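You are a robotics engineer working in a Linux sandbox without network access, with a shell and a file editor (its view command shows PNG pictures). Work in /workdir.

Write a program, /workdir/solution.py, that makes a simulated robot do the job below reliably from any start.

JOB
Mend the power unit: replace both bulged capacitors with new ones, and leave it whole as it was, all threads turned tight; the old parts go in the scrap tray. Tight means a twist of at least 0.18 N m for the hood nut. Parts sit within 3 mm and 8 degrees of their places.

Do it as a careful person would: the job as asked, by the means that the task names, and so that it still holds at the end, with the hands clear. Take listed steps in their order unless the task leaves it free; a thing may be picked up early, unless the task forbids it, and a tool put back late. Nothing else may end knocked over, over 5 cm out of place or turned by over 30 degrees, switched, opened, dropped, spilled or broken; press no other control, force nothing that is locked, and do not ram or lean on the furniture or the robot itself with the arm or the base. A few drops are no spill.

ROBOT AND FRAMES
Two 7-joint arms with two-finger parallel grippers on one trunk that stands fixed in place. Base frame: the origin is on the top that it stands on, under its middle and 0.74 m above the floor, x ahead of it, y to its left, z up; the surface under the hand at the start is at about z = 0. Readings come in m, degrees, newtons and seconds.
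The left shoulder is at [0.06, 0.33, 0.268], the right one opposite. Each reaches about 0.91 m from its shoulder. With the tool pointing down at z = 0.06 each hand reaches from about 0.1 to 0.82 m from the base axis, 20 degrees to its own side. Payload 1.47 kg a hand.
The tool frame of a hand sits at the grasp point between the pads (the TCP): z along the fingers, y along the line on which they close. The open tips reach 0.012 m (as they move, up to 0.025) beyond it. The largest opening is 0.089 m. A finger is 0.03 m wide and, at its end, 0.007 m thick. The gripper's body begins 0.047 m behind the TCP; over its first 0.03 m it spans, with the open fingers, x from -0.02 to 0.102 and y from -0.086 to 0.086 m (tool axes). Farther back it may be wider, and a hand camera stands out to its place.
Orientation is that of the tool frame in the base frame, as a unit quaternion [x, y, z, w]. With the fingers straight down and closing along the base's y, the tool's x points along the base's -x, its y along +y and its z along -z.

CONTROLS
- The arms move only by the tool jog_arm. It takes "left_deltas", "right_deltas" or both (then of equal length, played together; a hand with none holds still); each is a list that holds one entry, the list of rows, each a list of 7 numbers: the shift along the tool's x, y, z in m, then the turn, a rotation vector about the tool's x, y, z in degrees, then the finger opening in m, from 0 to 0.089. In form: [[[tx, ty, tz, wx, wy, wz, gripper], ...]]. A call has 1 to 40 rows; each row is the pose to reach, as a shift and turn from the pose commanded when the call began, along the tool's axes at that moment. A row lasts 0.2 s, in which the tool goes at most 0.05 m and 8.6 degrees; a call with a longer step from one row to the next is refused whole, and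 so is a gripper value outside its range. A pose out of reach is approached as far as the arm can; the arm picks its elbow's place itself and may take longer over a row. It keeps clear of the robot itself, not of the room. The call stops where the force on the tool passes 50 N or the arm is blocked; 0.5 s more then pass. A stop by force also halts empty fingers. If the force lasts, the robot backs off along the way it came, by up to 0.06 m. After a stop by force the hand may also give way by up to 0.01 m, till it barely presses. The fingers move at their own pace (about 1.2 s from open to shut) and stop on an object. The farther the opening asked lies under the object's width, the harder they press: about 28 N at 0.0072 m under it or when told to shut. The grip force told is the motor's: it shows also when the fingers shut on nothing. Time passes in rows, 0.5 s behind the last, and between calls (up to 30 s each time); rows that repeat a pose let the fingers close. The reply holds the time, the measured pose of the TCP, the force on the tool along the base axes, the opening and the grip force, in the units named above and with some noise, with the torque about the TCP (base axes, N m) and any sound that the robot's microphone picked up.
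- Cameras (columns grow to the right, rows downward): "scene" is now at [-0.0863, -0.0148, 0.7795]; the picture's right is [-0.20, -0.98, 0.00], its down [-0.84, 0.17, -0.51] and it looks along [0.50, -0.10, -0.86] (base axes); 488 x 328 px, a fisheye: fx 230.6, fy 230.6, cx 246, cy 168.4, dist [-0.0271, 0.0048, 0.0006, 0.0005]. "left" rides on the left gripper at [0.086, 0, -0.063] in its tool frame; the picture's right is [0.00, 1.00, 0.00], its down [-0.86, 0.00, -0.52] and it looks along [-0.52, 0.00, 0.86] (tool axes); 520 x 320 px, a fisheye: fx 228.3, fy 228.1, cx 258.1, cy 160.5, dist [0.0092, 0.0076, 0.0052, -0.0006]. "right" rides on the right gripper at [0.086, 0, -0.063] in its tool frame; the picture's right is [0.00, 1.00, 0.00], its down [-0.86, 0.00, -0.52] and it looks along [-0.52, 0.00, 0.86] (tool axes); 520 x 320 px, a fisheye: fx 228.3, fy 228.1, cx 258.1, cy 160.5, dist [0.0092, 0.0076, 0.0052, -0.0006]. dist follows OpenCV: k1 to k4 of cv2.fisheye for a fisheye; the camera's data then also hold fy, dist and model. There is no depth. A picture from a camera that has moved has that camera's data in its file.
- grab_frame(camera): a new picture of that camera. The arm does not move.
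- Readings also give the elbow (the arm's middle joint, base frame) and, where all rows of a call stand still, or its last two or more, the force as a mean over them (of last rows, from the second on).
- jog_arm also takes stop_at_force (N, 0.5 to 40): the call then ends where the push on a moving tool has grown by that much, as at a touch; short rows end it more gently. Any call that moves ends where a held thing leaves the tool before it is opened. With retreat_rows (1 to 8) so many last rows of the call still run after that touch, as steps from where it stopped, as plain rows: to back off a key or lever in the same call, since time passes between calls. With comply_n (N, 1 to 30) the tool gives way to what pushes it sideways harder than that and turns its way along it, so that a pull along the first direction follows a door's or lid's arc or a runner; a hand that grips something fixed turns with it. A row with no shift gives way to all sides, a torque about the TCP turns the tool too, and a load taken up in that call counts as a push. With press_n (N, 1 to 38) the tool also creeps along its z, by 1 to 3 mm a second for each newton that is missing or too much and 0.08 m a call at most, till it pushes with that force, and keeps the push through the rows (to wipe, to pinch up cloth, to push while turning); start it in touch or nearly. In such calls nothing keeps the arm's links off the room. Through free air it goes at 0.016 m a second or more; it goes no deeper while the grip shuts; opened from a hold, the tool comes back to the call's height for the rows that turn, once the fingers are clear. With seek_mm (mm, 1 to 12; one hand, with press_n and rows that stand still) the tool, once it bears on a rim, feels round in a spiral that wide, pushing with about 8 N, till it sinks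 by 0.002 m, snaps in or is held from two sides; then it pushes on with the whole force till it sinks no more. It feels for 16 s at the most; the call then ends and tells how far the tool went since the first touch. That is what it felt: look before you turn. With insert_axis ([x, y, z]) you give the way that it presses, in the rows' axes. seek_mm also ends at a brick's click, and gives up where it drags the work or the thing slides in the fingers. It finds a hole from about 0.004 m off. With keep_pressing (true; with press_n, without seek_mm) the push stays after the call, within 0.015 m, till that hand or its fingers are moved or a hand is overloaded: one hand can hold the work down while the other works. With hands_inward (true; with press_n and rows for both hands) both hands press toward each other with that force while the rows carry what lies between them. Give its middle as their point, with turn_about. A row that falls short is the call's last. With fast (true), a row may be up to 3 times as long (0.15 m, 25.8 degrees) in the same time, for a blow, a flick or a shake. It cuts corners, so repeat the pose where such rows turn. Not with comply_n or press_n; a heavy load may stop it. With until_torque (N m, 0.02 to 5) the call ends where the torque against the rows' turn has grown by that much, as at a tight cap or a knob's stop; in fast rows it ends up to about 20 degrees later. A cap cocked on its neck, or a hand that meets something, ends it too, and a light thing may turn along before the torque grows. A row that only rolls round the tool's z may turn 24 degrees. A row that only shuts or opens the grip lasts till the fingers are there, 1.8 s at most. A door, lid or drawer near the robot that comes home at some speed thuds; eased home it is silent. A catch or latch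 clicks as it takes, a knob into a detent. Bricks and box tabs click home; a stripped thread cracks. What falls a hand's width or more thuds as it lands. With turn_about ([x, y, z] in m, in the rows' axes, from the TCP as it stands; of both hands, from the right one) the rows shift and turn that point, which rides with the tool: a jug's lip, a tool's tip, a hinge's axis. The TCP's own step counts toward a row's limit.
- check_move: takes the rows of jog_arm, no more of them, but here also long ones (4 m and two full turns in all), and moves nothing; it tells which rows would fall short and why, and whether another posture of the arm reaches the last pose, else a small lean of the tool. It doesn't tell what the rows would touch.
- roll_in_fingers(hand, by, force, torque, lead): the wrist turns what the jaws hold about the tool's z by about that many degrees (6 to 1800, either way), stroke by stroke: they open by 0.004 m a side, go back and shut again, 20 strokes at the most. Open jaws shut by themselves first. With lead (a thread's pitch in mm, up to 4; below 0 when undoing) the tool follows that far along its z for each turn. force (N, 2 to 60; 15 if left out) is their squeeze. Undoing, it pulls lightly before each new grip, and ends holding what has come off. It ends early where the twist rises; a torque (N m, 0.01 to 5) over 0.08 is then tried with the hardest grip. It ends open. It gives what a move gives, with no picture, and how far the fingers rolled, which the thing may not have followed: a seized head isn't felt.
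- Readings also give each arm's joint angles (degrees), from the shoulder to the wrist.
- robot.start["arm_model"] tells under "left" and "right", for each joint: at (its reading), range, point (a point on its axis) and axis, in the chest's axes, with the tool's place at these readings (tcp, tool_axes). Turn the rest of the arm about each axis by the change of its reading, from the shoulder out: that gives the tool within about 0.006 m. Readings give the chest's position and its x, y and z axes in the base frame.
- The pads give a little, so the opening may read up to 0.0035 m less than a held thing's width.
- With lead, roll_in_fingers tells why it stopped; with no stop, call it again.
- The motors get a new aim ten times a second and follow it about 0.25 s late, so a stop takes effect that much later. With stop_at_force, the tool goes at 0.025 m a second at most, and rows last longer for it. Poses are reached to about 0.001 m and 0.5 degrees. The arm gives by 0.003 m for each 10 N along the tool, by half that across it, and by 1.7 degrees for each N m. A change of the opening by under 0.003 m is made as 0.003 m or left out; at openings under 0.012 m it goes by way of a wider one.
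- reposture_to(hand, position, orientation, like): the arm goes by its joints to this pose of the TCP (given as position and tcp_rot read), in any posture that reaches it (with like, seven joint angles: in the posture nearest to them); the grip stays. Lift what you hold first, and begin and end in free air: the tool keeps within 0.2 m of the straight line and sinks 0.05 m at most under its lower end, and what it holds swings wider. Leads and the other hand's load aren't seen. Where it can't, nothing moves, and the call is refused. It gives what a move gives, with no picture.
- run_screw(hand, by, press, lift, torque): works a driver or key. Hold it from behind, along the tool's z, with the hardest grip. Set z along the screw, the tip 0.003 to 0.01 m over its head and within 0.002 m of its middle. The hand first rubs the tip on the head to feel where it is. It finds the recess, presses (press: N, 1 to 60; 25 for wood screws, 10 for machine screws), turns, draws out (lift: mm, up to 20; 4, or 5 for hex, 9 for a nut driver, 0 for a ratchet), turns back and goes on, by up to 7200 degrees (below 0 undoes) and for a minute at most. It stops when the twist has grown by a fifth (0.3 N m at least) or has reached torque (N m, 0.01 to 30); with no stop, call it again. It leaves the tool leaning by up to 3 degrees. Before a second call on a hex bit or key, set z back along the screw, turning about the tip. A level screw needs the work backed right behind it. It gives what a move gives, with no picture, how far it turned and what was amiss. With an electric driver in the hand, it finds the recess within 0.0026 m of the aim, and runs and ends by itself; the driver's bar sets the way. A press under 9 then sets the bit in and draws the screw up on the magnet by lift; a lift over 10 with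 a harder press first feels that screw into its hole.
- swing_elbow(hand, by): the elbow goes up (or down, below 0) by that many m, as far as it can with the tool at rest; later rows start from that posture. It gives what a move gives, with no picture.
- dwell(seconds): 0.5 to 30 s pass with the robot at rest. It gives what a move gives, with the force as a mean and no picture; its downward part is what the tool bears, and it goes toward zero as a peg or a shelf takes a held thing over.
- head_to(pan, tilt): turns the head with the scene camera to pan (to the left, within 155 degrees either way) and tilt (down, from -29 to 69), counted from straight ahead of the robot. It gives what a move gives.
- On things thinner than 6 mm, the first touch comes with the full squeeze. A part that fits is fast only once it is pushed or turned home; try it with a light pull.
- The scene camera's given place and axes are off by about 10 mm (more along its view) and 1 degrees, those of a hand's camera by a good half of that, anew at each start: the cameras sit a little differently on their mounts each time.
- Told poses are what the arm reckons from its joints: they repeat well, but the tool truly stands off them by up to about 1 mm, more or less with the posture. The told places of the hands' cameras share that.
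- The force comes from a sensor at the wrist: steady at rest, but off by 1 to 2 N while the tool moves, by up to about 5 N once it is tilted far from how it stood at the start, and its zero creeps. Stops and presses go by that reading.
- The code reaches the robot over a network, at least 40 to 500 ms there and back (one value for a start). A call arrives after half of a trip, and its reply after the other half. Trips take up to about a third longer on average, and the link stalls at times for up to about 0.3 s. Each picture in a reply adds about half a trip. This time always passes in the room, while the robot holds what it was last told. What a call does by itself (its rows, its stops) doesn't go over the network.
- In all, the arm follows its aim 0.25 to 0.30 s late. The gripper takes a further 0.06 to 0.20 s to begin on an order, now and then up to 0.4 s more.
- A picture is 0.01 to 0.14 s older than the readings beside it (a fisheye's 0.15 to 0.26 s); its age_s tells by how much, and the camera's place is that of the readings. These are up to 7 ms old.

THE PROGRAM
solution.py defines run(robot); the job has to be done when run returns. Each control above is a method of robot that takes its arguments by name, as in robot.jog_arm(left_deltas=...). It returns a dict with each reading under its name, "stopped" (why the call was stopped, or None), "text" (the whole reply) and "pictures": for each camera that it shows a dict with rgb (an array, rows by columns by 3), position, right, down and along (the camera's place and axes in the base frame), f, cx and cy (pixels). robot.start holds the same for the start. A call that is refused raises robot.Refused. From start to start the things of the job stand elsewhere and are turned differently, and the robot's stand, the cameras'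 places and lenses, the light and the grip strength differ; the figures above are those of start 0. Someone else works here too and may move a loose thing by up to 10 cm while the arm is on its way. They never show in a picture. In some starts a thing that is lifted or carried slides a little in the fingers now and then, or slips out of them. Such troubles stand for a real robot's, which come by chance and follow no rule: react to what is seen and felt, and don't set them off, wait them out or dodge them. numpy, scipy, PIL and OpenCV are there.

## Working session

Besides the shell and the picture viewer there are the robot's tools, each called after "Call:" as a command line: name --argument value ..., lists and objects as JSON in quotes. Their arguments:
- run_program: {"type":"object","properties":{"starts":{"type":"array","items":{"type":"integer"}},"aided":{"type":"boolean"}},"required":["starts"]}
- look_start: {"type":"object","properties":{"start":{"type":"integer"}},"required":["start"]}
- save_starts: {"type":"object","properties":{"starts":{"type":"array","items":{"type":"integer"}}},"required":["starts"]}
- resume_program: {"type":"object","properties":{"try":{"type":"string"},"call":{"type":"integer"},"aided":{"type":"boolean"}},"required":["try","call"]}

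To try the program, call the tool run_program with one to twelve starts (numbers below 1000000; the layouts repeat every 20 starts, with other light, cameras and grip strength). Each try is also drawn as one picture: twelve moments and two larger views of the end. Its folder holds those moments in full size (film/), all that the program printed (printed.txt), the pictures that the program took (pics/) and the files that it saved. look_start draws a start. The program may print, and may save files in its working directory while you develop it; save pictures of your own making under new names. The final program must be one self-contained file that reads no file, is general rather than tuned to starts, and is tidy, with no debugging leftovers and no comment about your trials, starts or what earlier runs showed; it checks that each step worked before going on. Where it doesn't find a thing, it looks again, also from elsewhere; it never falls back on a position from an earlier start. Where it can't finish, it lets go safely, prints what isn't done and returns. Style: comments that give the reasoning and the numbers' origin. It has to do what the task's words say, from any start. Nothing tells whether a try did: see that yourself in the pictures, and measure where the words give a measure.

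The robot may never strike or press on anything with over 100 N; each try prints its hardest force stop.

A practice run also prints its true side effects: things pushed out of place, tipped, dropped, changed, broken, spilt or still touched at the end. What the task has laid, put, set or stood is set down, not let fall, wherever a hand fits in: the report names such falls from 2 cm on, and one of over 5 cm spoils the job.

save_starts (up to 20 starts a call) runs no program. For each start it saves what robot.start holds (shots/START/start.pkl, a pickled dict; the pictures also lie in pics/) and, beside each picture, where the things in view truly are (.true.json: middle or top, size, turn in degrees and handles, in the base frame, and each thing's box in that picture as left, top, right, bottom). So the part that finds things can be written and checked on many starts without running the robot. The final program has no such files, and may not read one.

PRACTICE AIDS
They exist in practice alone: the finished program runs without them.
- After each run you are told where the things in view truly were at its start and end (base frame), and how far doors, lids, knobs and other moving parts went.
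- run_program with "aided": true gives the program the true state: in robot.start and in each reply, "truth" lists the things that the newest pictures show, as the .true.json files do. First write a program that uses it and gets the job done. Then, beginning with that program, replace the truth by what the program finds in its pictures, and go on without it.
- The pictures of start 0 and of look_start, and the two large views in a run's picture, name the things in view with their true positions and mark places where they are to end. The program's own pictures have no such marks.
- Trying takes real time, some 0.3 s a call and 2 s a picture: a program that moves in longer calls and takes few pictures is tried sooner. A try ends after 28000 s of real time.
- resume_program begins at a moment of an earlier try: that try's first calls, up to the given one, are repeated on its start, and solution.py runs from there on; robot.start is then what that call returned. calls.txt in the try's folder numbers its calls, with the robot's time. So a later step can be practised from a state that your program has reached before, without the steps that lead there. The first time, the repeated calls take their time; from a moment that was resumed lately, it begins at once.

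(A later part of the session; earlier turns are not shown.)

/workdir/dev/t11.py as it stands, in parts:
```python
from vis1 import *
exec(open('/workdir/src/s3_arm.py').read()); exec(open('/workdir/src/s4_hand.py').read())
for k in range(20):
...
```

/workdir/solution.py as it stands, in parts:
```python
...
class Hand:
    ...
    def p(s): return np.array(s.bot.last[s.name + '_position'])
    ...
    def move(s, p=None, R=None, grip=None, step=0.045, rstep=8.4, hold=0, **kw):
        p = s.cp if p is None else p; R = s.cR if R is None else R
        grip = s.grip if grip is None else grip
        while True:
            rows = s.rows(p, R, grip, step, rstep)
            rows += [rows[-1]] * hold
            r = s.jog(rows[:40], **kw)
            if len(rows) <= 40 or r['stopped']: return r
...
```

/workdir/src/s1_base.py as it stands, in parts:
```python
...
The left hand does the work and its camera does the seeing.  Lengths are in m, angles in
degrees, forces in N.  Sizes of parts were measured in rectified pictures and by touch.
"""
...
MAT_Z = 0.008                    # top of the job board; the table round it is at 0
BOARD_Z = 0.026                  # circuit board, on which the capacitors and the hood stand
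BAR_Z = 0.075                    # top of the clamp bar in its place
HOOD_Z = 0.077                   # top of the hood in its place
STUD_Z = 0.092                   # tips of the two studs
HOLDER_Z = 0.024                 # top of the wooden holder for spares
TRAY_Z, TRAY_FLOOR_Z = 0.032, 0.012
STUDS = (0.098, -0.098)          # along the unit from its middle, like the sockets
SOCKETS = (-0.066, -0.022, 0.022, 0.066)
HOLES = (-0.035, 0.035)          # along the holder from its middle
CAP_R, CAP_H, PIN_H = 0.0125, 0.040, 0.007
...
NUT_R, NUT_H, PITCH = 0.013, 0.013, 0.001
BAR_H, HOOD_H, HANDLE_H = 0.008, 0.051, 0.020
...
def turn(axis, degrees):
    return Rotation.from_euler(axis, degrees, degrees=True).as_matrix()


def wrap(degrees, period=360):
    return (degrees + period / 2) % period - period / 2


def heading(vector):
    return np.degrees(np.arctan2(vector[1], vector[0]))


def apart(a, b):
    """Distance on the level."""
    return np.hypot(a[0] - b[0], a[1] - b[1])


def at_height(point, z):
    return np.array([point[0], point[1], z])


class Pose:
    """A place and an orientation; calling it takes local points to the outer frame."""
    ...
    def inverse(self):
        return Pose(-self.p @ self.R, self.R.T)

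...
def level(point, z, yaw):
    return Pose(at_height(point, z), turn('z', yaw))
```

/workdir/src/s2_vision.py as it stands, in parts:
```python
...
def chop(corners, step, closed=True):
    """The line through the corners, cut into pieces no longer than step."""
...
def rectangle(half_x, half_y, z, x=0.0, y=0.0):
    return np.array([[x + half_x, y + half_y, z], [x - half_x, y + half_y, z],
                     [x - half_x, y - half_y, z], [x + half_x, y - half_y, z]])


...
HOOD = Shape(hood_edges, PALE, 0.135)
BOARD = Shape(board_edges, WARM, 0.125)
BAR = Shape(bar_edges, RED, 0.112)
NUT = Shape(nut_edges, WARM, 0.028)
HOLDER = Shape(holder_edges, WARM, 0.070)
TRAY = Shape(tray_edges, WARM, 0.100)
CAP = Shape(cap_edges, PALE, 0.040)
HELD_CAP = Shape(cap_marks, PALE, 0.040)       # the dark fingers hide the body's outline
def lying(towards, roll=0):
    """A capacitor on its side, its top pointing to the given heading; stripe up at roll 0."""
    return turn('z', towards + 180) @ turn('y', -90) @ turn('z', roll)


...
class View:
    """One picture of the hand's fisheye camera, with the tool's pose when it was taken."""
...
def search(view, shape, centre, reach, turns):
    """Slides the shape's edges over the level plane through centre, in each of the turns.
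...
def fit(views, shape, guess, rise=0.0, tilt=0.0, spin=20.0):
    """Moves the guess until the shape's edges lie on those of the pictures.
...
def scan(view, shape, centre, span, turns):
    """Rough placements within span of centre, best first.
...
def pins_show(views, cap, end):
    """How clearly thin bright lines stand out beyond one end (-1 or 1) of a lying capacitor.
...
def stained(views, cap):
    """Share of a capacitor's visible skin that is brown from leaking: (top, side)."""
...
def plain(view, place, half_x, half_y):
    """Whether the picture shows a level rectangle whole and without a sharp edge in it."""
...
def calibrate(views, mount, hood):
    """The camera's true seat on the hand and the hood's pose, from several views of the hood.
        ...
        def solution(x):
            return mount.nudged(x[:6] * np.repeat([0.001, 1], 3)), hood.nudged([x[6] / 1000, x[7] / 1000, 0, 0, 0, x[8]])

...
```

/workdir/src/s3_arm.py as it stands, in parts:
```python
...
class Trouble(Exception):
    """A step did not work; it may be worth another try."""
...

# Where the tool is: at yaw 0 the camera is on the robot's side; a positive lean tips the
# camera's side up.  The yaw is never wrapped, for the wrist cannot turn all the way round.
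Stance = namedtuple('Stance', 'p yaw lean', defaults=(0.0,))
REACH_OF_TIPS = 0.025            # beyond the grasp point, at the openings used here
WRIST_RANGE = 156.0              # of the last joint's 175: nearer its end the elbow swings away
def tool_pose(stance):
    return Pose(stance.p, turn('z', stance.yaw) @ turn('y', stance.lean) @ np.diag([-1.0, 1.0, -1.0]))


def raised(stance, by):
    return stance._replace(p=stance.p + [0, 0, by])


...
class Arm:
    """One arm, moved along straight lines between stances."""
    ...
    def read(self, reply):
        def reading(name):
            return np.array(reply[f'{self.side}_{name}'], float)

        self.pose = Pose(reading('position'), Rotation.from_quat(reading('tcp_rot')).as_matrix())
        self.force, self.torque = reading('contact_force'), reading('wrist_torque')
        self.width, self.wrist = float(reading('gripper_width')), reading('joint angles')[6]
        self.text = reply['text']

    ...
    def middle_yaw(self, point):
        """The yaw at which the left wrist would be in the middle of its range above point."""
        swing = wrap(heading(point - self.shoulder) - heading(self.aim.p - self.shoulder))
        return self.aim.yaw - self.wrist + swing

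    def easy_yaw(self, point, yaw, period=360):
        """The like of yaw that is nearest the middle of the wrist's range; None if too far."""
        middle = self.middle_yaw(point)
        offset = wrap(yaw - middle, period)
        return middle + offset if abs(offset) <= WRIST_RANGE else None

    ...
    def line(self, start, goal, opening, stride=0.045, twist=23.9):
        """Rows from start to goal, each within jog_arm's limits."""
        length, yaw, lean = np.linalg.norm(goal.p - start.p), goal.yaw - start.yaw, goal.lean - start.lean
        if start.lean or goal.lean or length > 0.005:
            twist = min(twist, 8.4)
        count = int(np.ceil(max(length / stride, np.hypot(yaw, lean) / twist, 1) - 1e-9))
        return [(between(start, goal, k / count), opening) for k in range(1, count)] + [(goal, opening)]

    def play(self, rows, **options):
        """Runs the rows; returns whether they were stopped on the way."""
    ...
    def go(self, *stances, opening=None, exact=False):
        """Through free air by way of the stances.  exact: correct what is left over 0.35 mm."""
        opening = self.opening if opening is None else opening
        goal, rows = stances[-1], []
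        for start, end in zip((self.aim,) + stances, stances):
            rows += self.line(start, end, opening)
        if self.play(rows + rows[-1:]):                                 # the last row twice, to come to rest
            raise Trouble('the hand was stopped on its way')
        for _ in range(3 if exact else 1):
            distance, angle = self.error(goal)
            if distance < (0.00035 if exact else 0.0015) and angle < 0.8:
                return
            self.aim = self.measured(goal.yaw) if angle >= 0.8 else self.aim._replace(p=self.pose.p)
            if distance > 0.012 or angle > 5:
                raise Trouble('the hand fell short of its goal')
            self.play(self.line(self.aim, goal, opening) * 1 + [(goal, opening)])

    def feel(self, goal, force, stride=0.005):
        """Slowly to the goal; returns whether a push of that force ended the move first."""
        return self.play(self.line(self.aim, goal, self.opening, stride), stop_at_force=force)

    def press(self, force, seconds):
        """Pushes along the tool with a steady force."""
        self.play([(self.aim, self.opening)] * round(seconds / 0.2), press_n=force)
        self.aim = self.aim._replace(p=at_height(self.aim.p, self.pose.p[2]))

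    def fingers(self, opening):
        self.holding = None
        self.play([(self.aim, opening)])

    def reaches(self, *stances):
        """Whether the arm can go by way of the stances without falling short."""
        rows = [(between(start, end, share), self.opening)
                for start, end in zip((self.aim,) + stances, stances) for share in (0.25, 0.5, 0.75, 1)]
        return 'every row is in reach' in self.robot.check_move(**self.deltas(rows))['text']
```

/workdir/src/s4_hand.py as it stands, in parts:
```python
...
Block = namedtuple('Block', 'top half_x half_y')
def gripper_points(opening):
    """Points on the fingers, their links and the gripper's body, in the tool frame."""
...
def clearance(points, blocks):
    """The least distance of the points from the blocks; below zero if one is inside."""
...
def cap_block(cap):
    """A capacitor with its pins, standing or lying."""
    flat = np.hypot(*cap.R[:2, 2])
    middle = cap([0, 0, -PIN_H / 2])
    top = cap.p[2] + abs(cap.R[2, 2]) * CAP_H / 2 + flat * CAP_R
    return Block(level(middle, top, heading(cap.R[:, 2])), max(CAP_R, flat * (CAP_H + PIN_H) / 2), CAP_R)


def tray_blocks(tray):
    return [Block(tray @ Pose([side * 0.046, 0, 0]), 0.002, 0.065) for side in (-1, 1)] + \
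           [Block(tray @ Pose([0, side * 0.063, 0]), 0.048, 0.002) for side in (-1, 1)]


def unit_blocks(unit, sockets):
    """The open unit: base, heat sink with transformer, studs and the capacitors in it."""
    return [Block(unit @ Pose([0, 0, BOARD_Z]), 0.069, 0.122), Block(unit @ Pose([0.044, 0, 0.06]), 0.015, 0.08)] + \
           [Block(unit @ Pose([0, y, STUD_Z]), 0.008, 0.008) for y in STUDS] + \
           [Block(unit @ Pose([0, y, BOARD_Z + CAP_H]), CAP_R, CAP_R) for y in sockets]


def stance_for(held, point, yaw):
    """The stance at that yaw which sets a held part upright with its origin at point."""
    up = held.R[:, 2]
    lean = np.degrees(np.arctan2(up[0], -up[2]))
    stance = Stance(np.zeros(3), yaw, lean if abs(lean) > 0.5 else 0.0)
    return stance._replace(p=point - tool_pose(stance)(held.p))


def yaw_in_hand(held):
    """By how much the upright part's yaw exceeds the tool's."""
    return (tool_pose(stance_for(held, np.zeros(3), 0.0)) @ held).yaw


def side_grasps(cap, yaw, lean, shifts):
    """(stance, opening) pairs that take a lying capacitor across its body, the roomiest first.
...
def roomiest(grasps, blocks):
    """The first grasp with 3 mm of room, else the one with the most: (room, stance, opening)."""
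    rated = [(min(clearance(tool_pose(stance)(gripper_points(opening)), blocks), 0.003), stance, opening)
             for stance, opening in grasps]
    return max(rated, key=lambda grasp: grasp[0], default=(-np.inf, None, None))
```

```bash
cd /workdir/src; cat > s5_job.py <<'E'
# ---------------------------------------------------------------------------- the job

# A part that comes off and goes back.  height: of its top when it lies on something; seat: of
# its top on the unit; above: grasp point over its top; width and opening: of the grip;
# angles: yaws to try when looking for it; park: its place beside the unit (x, y, yaw, half sizes).
Part = namedtuple('Part', 'name shape height seat above width opening angles')
HOOD_PART = Part('hood', HOOD, HOOD_H, HOOD_Z, 0.028, 0.016, 0.040, range(0, 180, 3))
BAR_PART = Part('clamp bar', BAR, BAR_H, BAR_Z, 0.0187, 0.016, 0.032, range(0, 180, 2))
NUT_PART = Part('nut', NUT, NUT_H, HOOD_Z + NUT_H, 0.0145, 2 * NUT_R, 0.040, [0])
TRAY_PART = Part('tray', TRAY, TRAY_Z - MAT_Z, None, None, None, None, range(0, 180, 5))
HOLDER_PART = Part('holder', HOLDER, HOLDER_Z - MAT_Z, None, None, None, None, range(0, 180, 5))

TRAVEL_Z = 0.135                 # keeps the fingertips 13 mm over the handle, the highest thing
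CAP_ABOVE = 0.022                # grasp point over a standing capacitor's middle
LYING_TURNS = [lying(towards, roll) for towards in range(0, 180, 10) for roll in (0, 25, -25, 55, -55, 90, -90, 180)]
STANDING_TURNS = [turn('z', yaw) for yaw in range(0, 360, 15)]
# Where to try next if a part does not go in where it was aimed: rings round the aim, in m.
NUDGES = [np.array([r * np.cos(a), r * np.sin(a), 0]) for r, count in ((0, 2), (0.0012, 6), (0.0024, 8))
          for a in np.arange(count) * 2 * np.pi / count]


def camera_pose(picture):
    u, _, vt = np.linalg.svd(np.column_stack([picture['right'], picture['down'], picture['along']]))
    return Pose(picture['position'], u @ vt)


def best_of(matches):
    return max(matches, key=lambda match: match.evidence)


class Job:
    def __init__(self, robot):
        self.robot, self.arm = robot, Arm(robot, 'left')
        self.told_mount = self.arm.pose.inverse() @ camera_pose(robot.start['pictures']['left'])
        self.mount = self.told_mount
        self.unit = None         # level pose at table height; y runs along the row of sockets
        self.hood_on = True
        self.hood_seat = Pose([0, 0, HOOD_Z])                           # in the unit's frame
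        self.filled = set(SOCKETS)
        self.tray = self.holder = None
        self.parked = {}         # last known pose of each part that is off, by its stud or name

    # ------------------------------------------------------------------------ looking

    def look(self):
        reply = self.robot.grab_frame(camera='left')
        self.arm.read(reply)
        picture = reply['pictures']['left']
        # The camera's axes are told with more digits than the tool's.
        return View(picture, Pose(self.arm.pose.p, camera_pose(picture).R @ self.told_mount.R.T), self.mount)

    def travel(self, goal, opening=None, over=TRAVEL_Z, exact=False):
        """Up, across at a safe height, and down to the goal."""
        here, route = self.arm.aim, []
        if here.p[2] < over - 0.002:
            route.append(here._replace(p=at_height(here.p, over)))
        across = [at_height(end.p, max(over, end.p[2])) for end in (here, goal)]
        if self.unit is not None and apart(*across) > 0.12:
            # The leaflet stands 0.14 m behind the unit's middle: stay in front of it.
            for end, stance in zip(across, (here, goal)):
                if self.unit.local(end)[0] > 0.07:
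                    route.append(stance._replace(p=self.unit([0.05, *self.unit.local(end)[1:]])))
        route.append(goal._replace(p=across[1]))
        if goal.p[2] < over:
            route.append(goal)
        self.arm.go(*route, opening=opening, exact=exact)

    def look_at(self, point, yaw=None, z=TRAVEL_Z):
        """A picture with the point nearly under the camera, clear of the fingers and their shade."""
        yaw = self.side_yaw(point) if yaw is None else yaw
        ahead = turn('z', yaw) @ [0.086 - 0.22 * (z + 0.063 - point[2]), 0, 0]
        self.travel(Stance(self.within_reach(at_height(point, z) + ahead), yaw))
        return self.look()

    def side_yaw(self, point):
        """Camera towards the robot's right, as for all work in the unit, or as near that as it goes."""
        middle = self.arm.middle_yaw(point)
        return np.clip(90 + (self.unit.yaw if self.unit else 0), middle - 120, middle + 120)

    def within_reach(self, point):
        """The nearest place where the left hand can point straight down, short of the leaflet."""
        if self.unit is not None and self.unit.local(point)[0] > 0.08 and abs(self.unit.local(point)[1]) < 0.33:
            point = self.unit([0.08, *self.unit.local(point)[1:]])
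        out = (point - self.arm.shoulder) * [1, 1, 0]
        return point + out * (np.clip(np.linalg.norm(out), 0.23, 0.68) / np.linalg.norm(out) - 1)

    def places_round(self, near):
        """Where to look for a thing, with the hand's height: first close at near, then wider."""
        yield near, TRAVEL_Z
        grid = [self.unit([x, y, near[2]]) for x in (-0.02, -0.16) for y in np.arange(-0.45, 0.46, 0.15)]
        for place in [near + self.unit.R @ [0, y, 0] for y in (-0.1, 0.1)] + sorted(grid, key=lambda p: apart(p, near)):
            if apart(self.within_reach(place), place) < 0.1:
                yield place, 0.17

    def floors(self, point):
        """Heights that a thing near the point can rest on."""
        local = self.unit.local(point)
        on_unit = abs(local[0]) < 0.069 + 0.1 and abs(local[1]) < 0.122 + 0.1
        return [MAT_Z, 0.0] + [HOOD_Z if self.hood_on else BOARD_Z] * int(on_unit)

    def locate(self, part, near, wanted=lambda pose: True):
        """Finds a part at or round near; returns its pose and the close view that gave it."""
        turns = [turn('z', yaw) for yaw in part.angles]
        for place, z in self.places_round(near):
            view = self.look_at(place, z=z)
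            heights = {round(height, 3) for height in [near[2]] + [floor + part.height for floor in self.floors(place)]}
            guesses = [fit([view], part.shape, match.pose, rise=0.002) for height in heights
                       for match in scan(view, part.shape, at_height(place, height), 0.15, turns)[:3]]
            guesses = [match for match in guesses if match.quality > 0.5 and wanted(match.pose)]
            for match in sorted(guesses, key=lambda match: apart(match.pose.p, near) - match.quality)[:2]:
                close = view
                if z != TRAVEL_Z or apart(match.pose.p, place) > 0.025:
                    close = self.look_at(match.pose.p)
                    match = best_of(fit([close], part.shape, search(close, part.shape, match.pose.p + [0, 0, rise], 0.015, turns)[0].pose,
                                        rise=0.002) for rise in (0, -MAT_Z, MAT_Z))
                if match.quality > 0.7 and wanted(match.pose):
                    return match.pose, close
        raise Trouble(f'the {part.name} is not to be found')

    # ------------------------------------------------------------------------ the unit

    def find_unit(self):
        """Finds the hood, and from it both the unit and the true seat of the camera."""
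        turns = [turn('z', yaw) for yaw in range(-90, 90, 3)]
        view = View(self.robot.start['pictures']['left'], self.arm.pose, self.mount)
        for y in (0.1, 0.3, -0.1, None):
            # Uncalibrated, the camera's height is off by enough to matter to the vents' spacing.
            match = best_of(fit([view], HOOD, scan(view, HOOD, np.array([0.37, view.eye.p[1] / 2 + 0.05, HOOD_Z + rise]), 0.2, turns)[0].pose,
                                rise=0.02, tilt=3) for rise in (-0.012, -0.006, 0, 0.006, 0.012))
            if match.quality > 0.7:
                break
            if y is None:
                raise Trouble('the unit is not to be found')
            self.travel(Stance(np.array([0.36, y, 0.26]), self.arm.easy_yaw([0.36, y, 0], 60)))
            view = self.look()
        hood = level(match.pose.p, HOOD_Z, wrap(match.pose.yaw, 180))
        views = []
        for x, y, yaw in ((0.04, 0, 90), (-0.04, 0, 90), (-0.03, -0.05, 180), (-0.03, 0.05, 180), (0, 0, 255)):
            self.travel(Stance(hood([x, y, 0.095]), hood.yaw + yaw))
            views.append(self.look())
        self.mount, hood, misfit = calibrate(views, self.mount, hood)
        if misfit > 0.7:
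            self.mount = self.told_mount
            raise Trouble('the views of the hood do not agree')
        self.unit = level(hood.p, 0, hood.yaw)

    def unit_face(self):
        """What shows of the unit just now, and where that is in the unit's frame."""
        return (HOOD, self.hood_seat) if self.hood_on else (BOARD, Pose([0, 0, BOARD_Z]))

    def sight_unit(self):
        """Measures the unit anew from over both halves, wherever within 0.12 m it now stands."""
        shape, seat = self.unit_face()
        for _ in range(3):
            view = self.look_at(self.unit([0, -0.09, BOARD_Z]), 90 + self.unit.yaw, 0.17)
            face = self.unit @ seat
            turns = [face.R @ turn('z', yaw) for yaw in range(-45, 46, 3)]
            match = best_of(fit([view], shape, guess.pose) for guess in search(view, shape, face.p, 0.12, turns))
            if match.quality < 0.4:
                continue
            moved = apart(match.pose.p, face.p)
            self.unit = match.pose @ seat.inverse()
            if moved < 0.02:
                match = fit([view, self.look_at(self.unit([0, 0, BOARD_Z]), 90 + self.unit.yaw, 0.17)], shape, match.pose)
                if match.quality > 0.5:
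                    self.unit = match.pose @ seat.inverse()
                    return view
        raise Trouble('the unit is not where it was')

    def check_unit(self, view):
        """Makes sure from a close view that the unit has not been moved."""
        shape, seat = self.unit_face()
        face = self.unit @ seat
        match = fit([view], shape, face, spin=2)
        self.note('unit', match.quality, (match.pose.p - face.p) * 1000, match.pose.yaw - face.yaw)
        if match.quality < 0.25 or apart(match.pose.p, face.p) > 0.002:
            raise Moved('the unit has moved')

    def blocks(self):
        blocks = unit_blocks(self.unit, self.filled) + (tray_blocks(self.tray) if self.tray else [])
        return blocks + ([Block(self.holder, 0.018, 0.053)] if self.holder else [])

    def note(self, *words):
        pass

    def attempt(self, step, *arguments, tries=4):
        """Runs a step, which must be able to start from whatever an earlier try left behind."""
        for left in reversed(range(tries)):
            try:
                return step(*arguments)
            except Trouble as trouble:
                print(f'{step.__name__.replace("_", " ")}: {trouble}')
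                self.let_go()
                if not left:
                    raise
                if self.unit is not None:
                    self.sight_unit()

    # ------------------------------------------------------------------------ taking and laying down

    def grip(self, stance, width):
        """Down from above with open fingers, and shut; the width tells whether the part is there."""
        arm = self.arm
        if arm.feel(stance, 7):
            raise Trouble('the fingers met something on the way down')
        arm.fingers(0)
        if not -0.004 < arm.width - width < 0.003:
            raise Trouble(f'the fingers closed on {arm.width:.3f} m instead of {width:.3f} m')
        arm.holding = width

    def in_hand(self, pose):
        """A part's pose in the tool's frame; the closing fingers have centred it."""
        held = self.arm.pose.inverse() @ pose
        held.p[1] = 0
        return held

    def recheck(self, shape, held, view):
        """Where the held part is now, going by a picture of it."""
        guess = view.tool @ held
        guess = search(view, shape, guess.p, 0.008, [guess.R @ turn('z', yaw) for yaw in (0, -2, 2, -4, 4)])[0].pose
        match = fit([view], shape, guess)
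        loose = fit([view], shape, guess, rise=0.004, tilt=4)
        now = view.tool.inverse() @ match.pose
        self.note('held', match.quality, loose.quality, now.p * 1000, yaw_in_hand(now), 'was', held.p * 1000, yaw_in_hand(held), 'loose',
                  (view.tool.inverse() @ loose.pose).p * 1000, (view.tool.inverse() @ loose.pose).R[:2, 2] * 57.3)
        if match.quality < 0.4:
            raise Trouble('the part does not sit in the fingers as it should')
        return now

    def pick(self, part, pose, view):
        """Takes hold of a located part by its middle; returns its pose in the hand."""
        if part is NUT_PART:
            yaw = self.side_yaw(pose.p)
        else:
            yaw = self.arm.easy_yaw(pose.p, pose.yaw + 90, 180)
        self.travel(Stance(pose.p + [0, 0, part.above + 0.04], yaw), part.opening)
        close = self.look()
        # Someone may have moved it since the last picture.
        if fit([close], part.shape, pose).quality < 0.4:
            raise Trouble(f'the {part.name} is no longer where it was seen')
        match = fit([view, close], part.shape, pose, rise=0.008)
        self.note('pick', part.name, match.quality, match.pose.p * 1000, match.pose.yaw)
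        pose = match.pose
        if part is not NUT_PART:
            yaw += wrap(pose.yaw + 90 - yaw, 180)
        stance = Stance(pose.p + [0, 0, part.above], yaw)
        self.arm.go(raised(stance, 0.025), exact=True)
        self.grip(stance, part.width)
        return self.in_hand(pose)

    def lower(self, stance, depth=0.004):
        """Lowers the held part from 12 mm over the stance till it rests; returns how much too high."""
        touched = self.arm.feel(raised(stance, -depth), 3.5, stride=0.002)
        return self.arm.pose.p[2] - stance.p[2] if touched else None

    def release(self, opening, rise=0.05):
        self.arm.fingers(opening)
        self.arm.go(raised(self.arm.aim, rise))

    def let_go(self):
        """After trouble: sets down what is still held, straight below, and lifts the hand clear."""
        arm = self.arm
        try:
            if arm.holding:
                arm.feel(arm.aim._replace(p=at_height(arm.aim.p, REACH_OF_TIPS)), 4)
        except Dropped:
            pass
        if arm.opening == 0:
            arm.fingers(min(arm.width + 0.010, 0.089))
        if arm.aim.p[2] < TRAVEL_Z:
            arm.go(arm.aim._replace(p=at_height(arm.aim.p, TRAVEL_Z)))
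        if arm.aim.lean:
            arm.go(arm.aim._replace(lean=0.0))

    def free_spot(self, wish, half_x, half_y):
        """The bare place nearest to wish (a level pose on the mat) with room for a rectangle."""
        steps = sorted(((x, y) for x in np.arange(-0.09, 0.061, 0.015) for y in np.arange(-0.09, 0.091, 0.015)),
                       key=lambda step: np.hypot(*step))
        for yaw in (90, 180):
            view = self.look_at(wish.p, self.unit.yaw + yaw, 0.22)
            for x, y in steps:
                spot = Pose(wish.p + self.unit.R @ [x, y, 0], wish.R)
                if apart(self.within_reach(spot.p), spot.p) < 0.001 and plain(view, spot, half_x, half_y) \
                        and clearance(spot(rectangle(half_x, half_y, 0)), self.blocks()) > 0:
                    return spot
        raise Trouble('there is no room to lay a part down')

    def lay_down(self, key, part, held, spot):
        """Lifts the held part off the unit and sets it down on the spot."""
        arm = self.arm
        over = max(TRAVEL_Z, STUD_Z + 0.014 + part.height + part.above)
        if arm.feel(raised(arm.aim, STUD_Z + 0.004 + part.height + part.above - arm.aim.p[2]), 12):
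            raise Trouble(f'the {part.name} does not come off')
        yaw = arm.aim.yaw if part is NUT_PART else arm.easy_yaw(spot.p, spot.yaw - yaw_in_hand(held))
        if part is NUT_PART:
            yaw = self.side_yaw(spot.p)
        stance = stance_for(held, spot.p + [0, 0, part.height], yaw)
        self.travel(raised(stance, 0.012), over=over)
        high = self.lower(stance, MAT_Z + 0.004)
        self.note('laid', part.name, high)
        self.parked[key] = arm.pose @ held
        self.release(part.opening)

    def off_unit(self, pose):
        local = self.unit.local(pose.p)
        return abs(local[0]) > 0.075 or abs(local[1]) > 0.128

    def take_off(self, part, place, half_x, half_y):
        """Moves the hood or the bar from the unit to a bare place, turned across the unit's row."""
        spot = self.free_spot(self.unit @ level(place, MAT_Z, 90), half_x, half_y)
        pose, view = self.locate(part, self.unit([0, 0, part.seat]))
        pose = level(pose.p, pose.p[2], self.unit.yaw + wrap(pose.yaw - self.unit.yaw, 180))
        if self.off_unit(pose):
            self.parked[part.name] = pose
        else:
            held = self.pick(part, pose, view)
            self.hood_on = False
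            self.lay_down(part.name, part, held, spot)

    def mate(self, shape, held, seat, yaw, entry, home):
        """Brings a held part down on pins or studs, trying round the aim if it does not enter.

        seat: where its origin ends, in the unit's frame; entry: how far above that it first
        meets them; home(stance) makes the last of the way and tells whether it got there."""
        arm = self.arm
        for nudge in NUDGES:
            def stance():
                turned = yaw if shape is NUT else arm.aim.yaw + wrap((self.unit @ seat).yaw - yaw_in_hand(held) - arm.aim.yaw,
                                                                     360 if shape is HELD_CAP else 180)
                return stance_for(held, self.unit(seat.p + nudge), turned)
            arm.go(raised(stance(), entry + 0.004))
            view = self.look()
            held = self.recheck(shape, held, view)
            if shape is not HOOD:
                self.check_unit(view)
            arm.go(raised(stance(), entry + 0.002), exact=True)
            if home(stance()):
                return held
            arm.go(raised(arm.aim, 0.006))
        raise Trouble('the part does not go in')

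    def drop_over_studs(self, stance):
        """The way home for a part with holes: it must get all the way down before it touches."""
        arm = self.arm
        if not arm.feel(raised(stance, 0.008), 4, stride=0.003):
            self.lower(stance)
        self.note('studs', (arm.pose.p - stance.p) * 1000, arm.force)
        return arm.pose.p[2] - stance.p[2] < 0.002

    def put_back(self, part):
        """Sets the bar or the hood on the studs, the same way round as it was."""
        self.sight_unit()
        pose, view = self.locate(part, self.parked[part.name].p)
        pose = level(pose.p, pose.p[2], self.parked[part.name].yaw + wrap(pose.yaw - self.parked[part.name].yaw, 180))
        self.parked[part.name] = pose
        held = self.pick(part, pose, view)
        seat = Pose([0, 0, part.seat])
        yaw = self.arm.easy_yaw(self.unit.p, self.unit.yaw - yaw_in_hand(held))
        clear = STUD_Z + part.height - part.seat
        over = STUD_Z + 0.014 + part.height + part.above
        self.travel(raised(stance_for(held, self.unit(seat.p), yaw), clear + 0.014), over=max(over, TRAVEL_Z))
        self.mate(part.shape, held, seat, yaw, clear, self.drop_over_studs)
        self.release(part.opening, 0.04)
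        self.hood_on = part is HOOD_PART
        pose, view = self.locate(part, self.unit(seat.p))
        self.note('back', part.name, self.unit.local(pose.p) * 1000, wrap(pose.yaw - self.unit.yaw, 180))
        if np.linalg.norm(self.unit.local(pose.p) - seat.p) > 0.003:
            self.hood_on = False
            raise Trouble(f'the {part.name} is not in its place')
        if part is HOOD_PART:
            self.hood_seat = self.unit.inverse() @ level(pose.p, HOOD_Z, self.unit.yaw + wrap(pose.yaw - self.unit.yaw, 180))

    # ------------------------------------------------------------------------ nuts

    def stroke_ends(self, point):
        middle = self.arm.middle_yaw(point)
        return middle - WRIST_RANGE, middle + WRIST_RANGE

    def undo_nut(self, stud, place):
        arm = self.arm
        spot = self.free_spot(self.unit @ level(place, MAT_Z, 0), 0.022, 0.022)
        top = self.unit([0, stud, NUT_PART.seat])
        low, high = self.stroke_ends(top)
        grasp = top + [0, 0, NUT_PART.above]
        self.travel(Stance(at_height(grasp, TRAVEL_Z), self.side_yaw(top)), NUT_PART.opening)
        self.check_unit(self.look())
        arm.go(Stance(grasp + [0, 0, 0.02], arm.aim.yaw), exact=True)
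        if arm.feel(Stance(grasp, arm.aim.yaw), 7):
            raise Trouble('the fingers met something on the way down')
        low, high = self.stroke_ends(top)
        rise, base = (high - low) / 360 * PITCH, arm.aim.p
        for stroke in range(14):
            # The thread is 6 mm long; after that the nut turns without rising.
            start = Stance(base + [0, 0, min(stroke * rise, 0.0055)], low)
            end = Stance(start.p + [0, 0, rise], high)
            arm.holding = None
            stopped = arm.play([(arm.aim, 0.034)] + arm.line(arm.aim, start, 0.034) + [(start, 0)] + arm.line(start, end, 0))
            if stopped or abs(arm.width - 2 * NUT_R) > 0.004:
                raise Trouble('the nut is not in the fingers')
            arm.holding = 2 * NUT_R
            if (stroke + 1) * rise > 0.0058 and not arm.feel(raised(end, 0.006), 5, stride=0.0015):
                break
        else:
            raise Trouble('the nut does not come free')
        self.lay_down(stud, NUT_PART, Pose([0, 0, NUT_PART.above], np.diag([-1.0, 1.0, -1.0])), spot)

    def drop_on_thread(self, stance):
        arm = self.arm
        self.arm.feel(raised(stance, -0.002), 3.5, stride=0.002)
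        self.note('nut', (arm.pose.p - stance.p) * 1000, arm.force)
        return arm.pose.p[2] - stance.p[2] < 0.004

    def refit_nut(self, stud):
        arm = self.arm
        self.sight_unit()
        pose, view = self.locate(NUT_PART, self.parked[stud].p,
                                 lambda pose: all(apart(pose.p, self.unit([0, y, 0])) > 0.004 for y in STUDS))
        self.parked[stud] = pose
        held = self.pick(NUT_PART, pose, view)
        # A loose nut sinks 9 mm down the stud and rests on the start of the thread.
        seat = Pose([0, stud, NUT_PART.seat + 0.006])
        yaw = self.side_yaw(self.unit(seat.p))
        self.travel(raised(stance_for(held, self.unit(seat.p), yaw), 0.02))
        self.mate(NUT, held, seat, yaw, 0.009, self.drop_on_thread)

    def tighten(self, stud):
        arm = self.arm
        top = self.unit([0, stud, NUT_PART.seat])
        low, high = self.stroke_ends(top)
        rise = (high - low) / 360 * PITCH
        for stroke in range(12):
            start = Stance(top + [0, 0, NUT_PART.above + max(0.006 - stroke * rise, 0.001)], high)
            end = Stance(start.p - [0, 0, rise + 0.0005], low)
            arm.holding = None
            arm.play([(arm.aim, 0.034)] + arm.line(arm.aim, start, 0.034) + [(start, 0)])
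            stopped = arm.play(arm.line(start, end, 0), until_torque=0.1)
            self.note('stroke', stroke, arm.aim.yaw - high, arm.force, arm.torque)
            if stopped:
                break
        for _ in range(3):
            if arm.aim.yaw - 40 < low:
                start = arm.aim._replace(yaw=high)
                arm.play([(arm.aim, 0.034)] + arm.line(arm.aim, start, 0.034) + [(start, 0)])
            if abs(arm.torque[2]) > 0.28:
                break
            arm.play(arm.line(arm.aim, arm.aim._replace(yaw=arm.aim.yaw - 40), 0, twist=2), until_torque=0.3 - abs(arm.torque[2]))
            self.note('tight', arm.aim.yaw - high, arm.force, arm.torque)
        self.release(NUT_PART.opening)

    # ------------------------------------------------------------------------ old capacitors

    def socket(self, y):
        """A seated capacitor's pose in the unit's frame; every stripe faces the same end."""
        return level([0, y], BOARD_Z + CAP_H / 2, -90)

    def find_bulged(self):
        self.sight_unit()
        views = [self.look_at(self.unit([0, y, 0.066]), self.unit.yaw + 180, 0.15) for y in (-0.044, 0.044)]
        stains = {y: stained(views, self.unit @ self.socket(y)) for y in SOCKETS}
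        self.note('stains', stains)
        ranked = sorted(SOCKETS, key=lambda y: -sum(stains[y]))
        if sum(stains[ranked[1]]) < 2 * sum(stains[ranked[2]]) + 0.05:
            raise Trouble('it is not clear which capacitors are bulged')
        return ranked[:2]

    def find_tray(self):
        near = self.tray.p if self.tray else self.unit([0, -0.26, TRAY_Z])
        self.tray, view = self.locate(TRAY_PART, near)
        return view

    def scrap(self, held):
        """Sets the held capacitor down on a bare part of the tray's floor."""
        arm = self.arm
        self.travel(Stance(at_height(self.tray.p, 0.16), self.side_yaw(self.tray.p)), over=0.16)
        view = self.find_tray()
        for x, y in ((0, 0.025), (0, -0.025), (0.015, 0.03), (-0.015, -0.03), (-0.015, 0.03), (0.015, -0.03), (0, 0)):
            spot = level(self.tray([x, y, 0]), self.tray.p[2] - TRAY_Z + TRAY_FLOOR_Z, self.tray.yaw)
            if plain(view, spot, 0.014, 0.014):
                break
        stance = stance_for(held, spot.p + [0, 0, PIN_H + CAP_H / 2], self.side_yaw(spot.p))
        self.travel(raised(stance, 0.02))
        self.note('scrap', self.lower(stance))
        self.release(0.036)

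    def remove_cap(self, y):
        arm = self.arm
        cap = self.unit @ self.socket(y)
        stance = Stance(cap.p + [0, 0, CAP_ABOVE], cap.yaw + 180)
        self.travel(raised(stance, 0.04), 0.035)
        view = self.look()
        self.check_unit(view)
        match = fit([view], CAP, cap)
        self.note('old', match.quality, (match.pose.p - cap.p) * 1000, match.pose.yaw - cap.yaw)
        arm.go(raised(stance, 0.03), exact=True)
        self.grip(stance, 2 * CAP_R)
        self.note('gripped', (arm.pose.p - stance.p) * 1000, arm.force)
        held = self.in_hand(cap)
        if arm.feel(raised(stance, 0.02), 25, stride=0.003):
            raise Trouble('the capacitor does not come out')
        self.filled.discard(y)
        self.look()
        self.scrap(held)

    # ------------------------------------------------------------------------ new capacitors

    def cap_in(self, views, point, reach):
        """The capacitor that best explains the views near the point, with its top the right way."""
        states = [(floor + CAP_R, LYING_TURNS) for floor in self.floors(point) if floor]
        states.append((HOLDER_Z + CAP_H / 2, STANDING_TURNS))
        match = best_of(fit(views, CAP, search(view, CAP, at_height(point, z), reach, turns)[0].pose, rise=0.006, tilt=8)
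                        for z, turns in states for view in views)
        cap = match.pose
        if abs(cap.R[2, 2]) < 0.7:
            # One end may lie up on something.
            across = np.cross(cap.R[:, 2], [0, 0, 1])
            tipped = [Rotation.from_rotvec(across * angle, degrees=True).as_matrix() @ cap.R for angle in (-14, 14)]
            match = best_of([match] + [fit(views, CAP, search(view, CAP, at_height(cap.p, MAT_Z + CAP_R + 0.005), 0.008, [R])[0].pose,
                                           rise=0.006, tilt=8) for R in tipped for view in views])
            cap = match.pose
            ends = [pins_show(views, cap, end) for end in (-1, 1)]
            self.note('pins', ends)
            if ends[1] > ends[0]:
                match = fit(views, CAP, cap @ Pose(R=turn('x', 180)), rise=0.003, tilt=3)
        return match

    def cap_guesses(self, view, place):
        """What might be loose capacitors in a view, the likeliest first."""
        rough = [lying(towards, roll) for towards in range(0, 180, 15) for roll in (0, 60, -60, 180)]
        guesses = [fit([view], CAP, match.pose, rise=0.003, tilt=5)
                   for z, turns in ((MAT_Z + CAP_R, rough), (HOLDER_Z + CAP_H / 2, STANDING_TURNS[::3]))
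                   for match in [match for match in scan(view, CAP, at_height(place, z), 0.15, turns)
                                 if self.could_be_spare(view, match.pose)][:6]]
        found = []
        for match in sorted(guesses, key=lambda match: -match.evidence):
            if match.quality > 0.55 and all(apart(match.pose.p, other.pose.p) > 0.022 for other in found):
                found.append(match)
        return found

    def could_be_spare(self, view, cap):
        """Leaves out the unit's own parts, the tray's contents and the gripper's dark fingers."""
        sight = view.tool.local(cap.p) - self.mount.p
        in_tray = self.tray is not None and np.all(np.abs(self.tray.local(cap.p)[:2]) < [0.046, 0.063])
        return self.off_unit(cap) and not in_tray and -sight[0] < 0.72 * sight[2] and self.unit.local(cap.p)[0] < 0.13

    def examine(self, point):
        """Two close views at right angles give a capacitor's whole pose."""
        yaw = self.side_yaw(point)
        views = [self.look_at(point, yaw + more, 0.125) for more in (90, 0)]
        match = self.cap_in(views, point, 0.02)
        self.note('cap', match.quality, match.pose.p * 1000, match.pose.R[:, 2], match.pose.yaw, stained(views, match.pose))
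        return match, views

    def find_spare(self, near):
        """A spare that stands in the holder if there is one, else the clearest round near."""
        self.holder, view = self.locate(HOLDER_PART, self.holder.p if self.holder else self.unit([-0.08, -0.225, HOLDER_Z]))
        tried = []
        for place, z in self.places_round(near):
            if tried or apart(place, self.holder.p) > 0.02:
                view = self.look_at(place, z=z)
            tried.append(None)
            guesses = self.cap_guesses(view, place)
            self.note('guesses', [(round(g.quality, 2), round(g.evidence), np.round(g.pose.p * 1000)) for g in guesses])
            for guess in sorted(guesses, key=lambda guess: guess.pose.R[2, 2] < 0.7)[:3]:
                if any(point is not None and apart(point, guess.pose.p) < 0.01 for point in tried):
                    continue
                tried.append(guess.pose.p)
                match, views = self.examine(guess.pose.p)
                if match.quality > 0.6 and sum(stained(views, match.pose)) < 0.15:
                    others = [other.pose for other in self.cap_guesses(views[1], match.pose.p)
                              if apart(other.pose.p, match.pose.p) > 0.02 and other.quality > 0.7]
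                    return match.pose, views, [cap_block(other) for other in others]
        raise Trouble('no spare capacitor is to be found')

    def hole_under(self, cap):
        return any(apart(cap.p, self.holder([0, y, 0])) < 0.004 for y in HOLES) and cap.R[2, 2] > np.cos(np.radians(4))

    def take_standing(self, cap, views):
        """Grips a standing capacitor from above, with the camera on its stripe if the wrist can."""
        arm = self.arm
        for _ in range(3):
            middle = arm.middle_yaw(cap.p)
            yaw = middle + np.clip(wrap(cap.yaw + 180 - middle), -WRIST_RANGE, WRIST_RANGE)
            self.travel(Stance(cap.p + [0, 0, CAP_ABOVE + 0.04], yaw), 0.037)
            views = views + [self.look()]
            guess = search(views[-1], CAP, cap.p, 0.005, [cap.R @ R for R in STANDING_TURNS])[0]
            match = best_of(fit(views, CAP, start, rise=0.003, tilt=2) for start in (cap, guess.pose))
            if fit(views[-1:], CAP, match.pose).quality < 0.5:
                raise Trouble('the capacitor is no longer where it was seen')
            turned, cap = wrap(match.pose.yaw - cap.yaw), match.pose
            if abs(turned) < 20:
                break
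        if self.hole_under(cap):
            cap = fit(views, CAP, level(cap.p, HOLDER_Z + CAP_H / 2, cap.yaw)).pose
        stance = Stance(cap([0, 0, CAP_ABOVE]), middle + np.clip(wrap(cap.yaw + 180 - middle), -WRIST_RANGE, WRIST_RANGE))
        arm.go(raised(stance, 0.03), exact=True)
        self.grip(stance, 2 * CAP_R)
        return self.in_hand(cap)

    def take_lying(self, cap, stance, opening):
        arm = self.arm
        self.travel(raised(stance, 0.05), opening)
        view = self.look()
        match = fit([view], CAP, cap, tilt=1)
        self.note('pregrasp', match.quality, (match.pose.p - cap.p) * 1000)
        if match.quality < 0.45 or apart(match.pose.p, cap.p) > 0.003:
            raise Trouble('the capacitor is no longer where it was seen')
        arm.go(raised(stance, 0.03), exact=True)
        self.grip(stance, 2 * CAP_R)
        held = self.in_hand(cap)
        arm.go(raised(stance, 0.05))
        view = self.look()
        match = fit([view], HELD_CAP, view.tool @ held, rise=0.003, tilt=5)
        now = view.tool.inverse() @ match.pose
        self.note('lifted', match.quality, now.p * 1000, now.R[:, 2], 'was', held.p * 1000, held.R[:, 2])
        return held

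    def stand_in_holder(self, held, blocks):
        """Stands the held capacitor in a hole of the holder."""
        arm = self.arm
        self.travel(Stance(at_height(arm.aim.p, TRAVEL_Z), arm.aim.yaw))
        upright = stance_for(held, np.zeros(3), 0).lean < 30
        holes = sorted((self.holder([0, y, CAP_H / 2]) for y in HOLES), key=lambda hole: -apart(hole, self.unit.p))
        # Leaning far, the hand has to point away from the robot's body and ahead of the trunk.
        yaws = [self.unit.yaw - 90 - yaw_in_hand(held)] if upright else [150, 135, 120, 105]
        for hole in holes:
            for yaw in yaws:
                stance = stance_for(held, hole, arm.easy_yaw(hole, yaw) or self.side_yaw(hole))
                route = [Stance(at_height(stance.p, TRAVEL_Z), stance.yaw), raised(stance, 0.07), raised(stance, 0.014)]
                if clearance(tool_pose(stance)(gripper_points(0.036)), blocks) > 0.001 and arm.reaches(*route, stance):
                    arm.go(*route, exact=True)
                    high = self.lower(stance)
                    self.note('stood', yaw, high, arm.force)
                    self.release(0.036, 0.07)
                    arm.go(route[0])
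                    return arm.pose
        raise Trouble('no hole of the holder is within reach')

    def lay_aside(self, held, spot):
        """Lays the held capacitor down where it can be taken with a leaning hand."""
        arm = self.arm
        towards = heading((tool_pose(Stance(np.zeros(3), 0.0)) @ held).R[:, 2])
        yaw = next(yaw for yaw in (arm.easy_yaw(spot.p, self.unit.yaw + top - towards) for top in (-90, -135, -45)) if yaw is not None)
        stance = Stance(np.zeros(3), yaw)
        stance = stance._replace(p=spot.p + [0, 0, CAP_R] - tool_pose(stance)(held.p))
        self.travel(raised(stance, 0.014))
        self.note('aside', self.lower(stance, MAT_Z + 0.004))
        self.release(0.036)

    def drag_clear(self, cap, blocks):
        """Slides a hemmed-in capacitor to where the fingers fit, their tips riding on its back."""
        arm = self.arm
        yaw = arm.easy_yaw(cap.p, heading(cap.R[:, 2]), 180)
        outline = cap_block(cap)
        body = at_height(outline.top.p, cap.p[2]) + chop(rectangle(outline.half_x, outline.half_y, 0), 0.004)[:, 0] @ outline.top.R.T
        moves = []
        for length in (0.015, 0.03, 0.045, 0.06):
            for angle in range(0, 360, 30):
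                shift = outline.top.R @ turn('z', angle) @ [length, 0, 0]
                way = min(clearance(body + shift * share, blocks) for share in (0.2, 0.4, 0.6, 0.8, 1))
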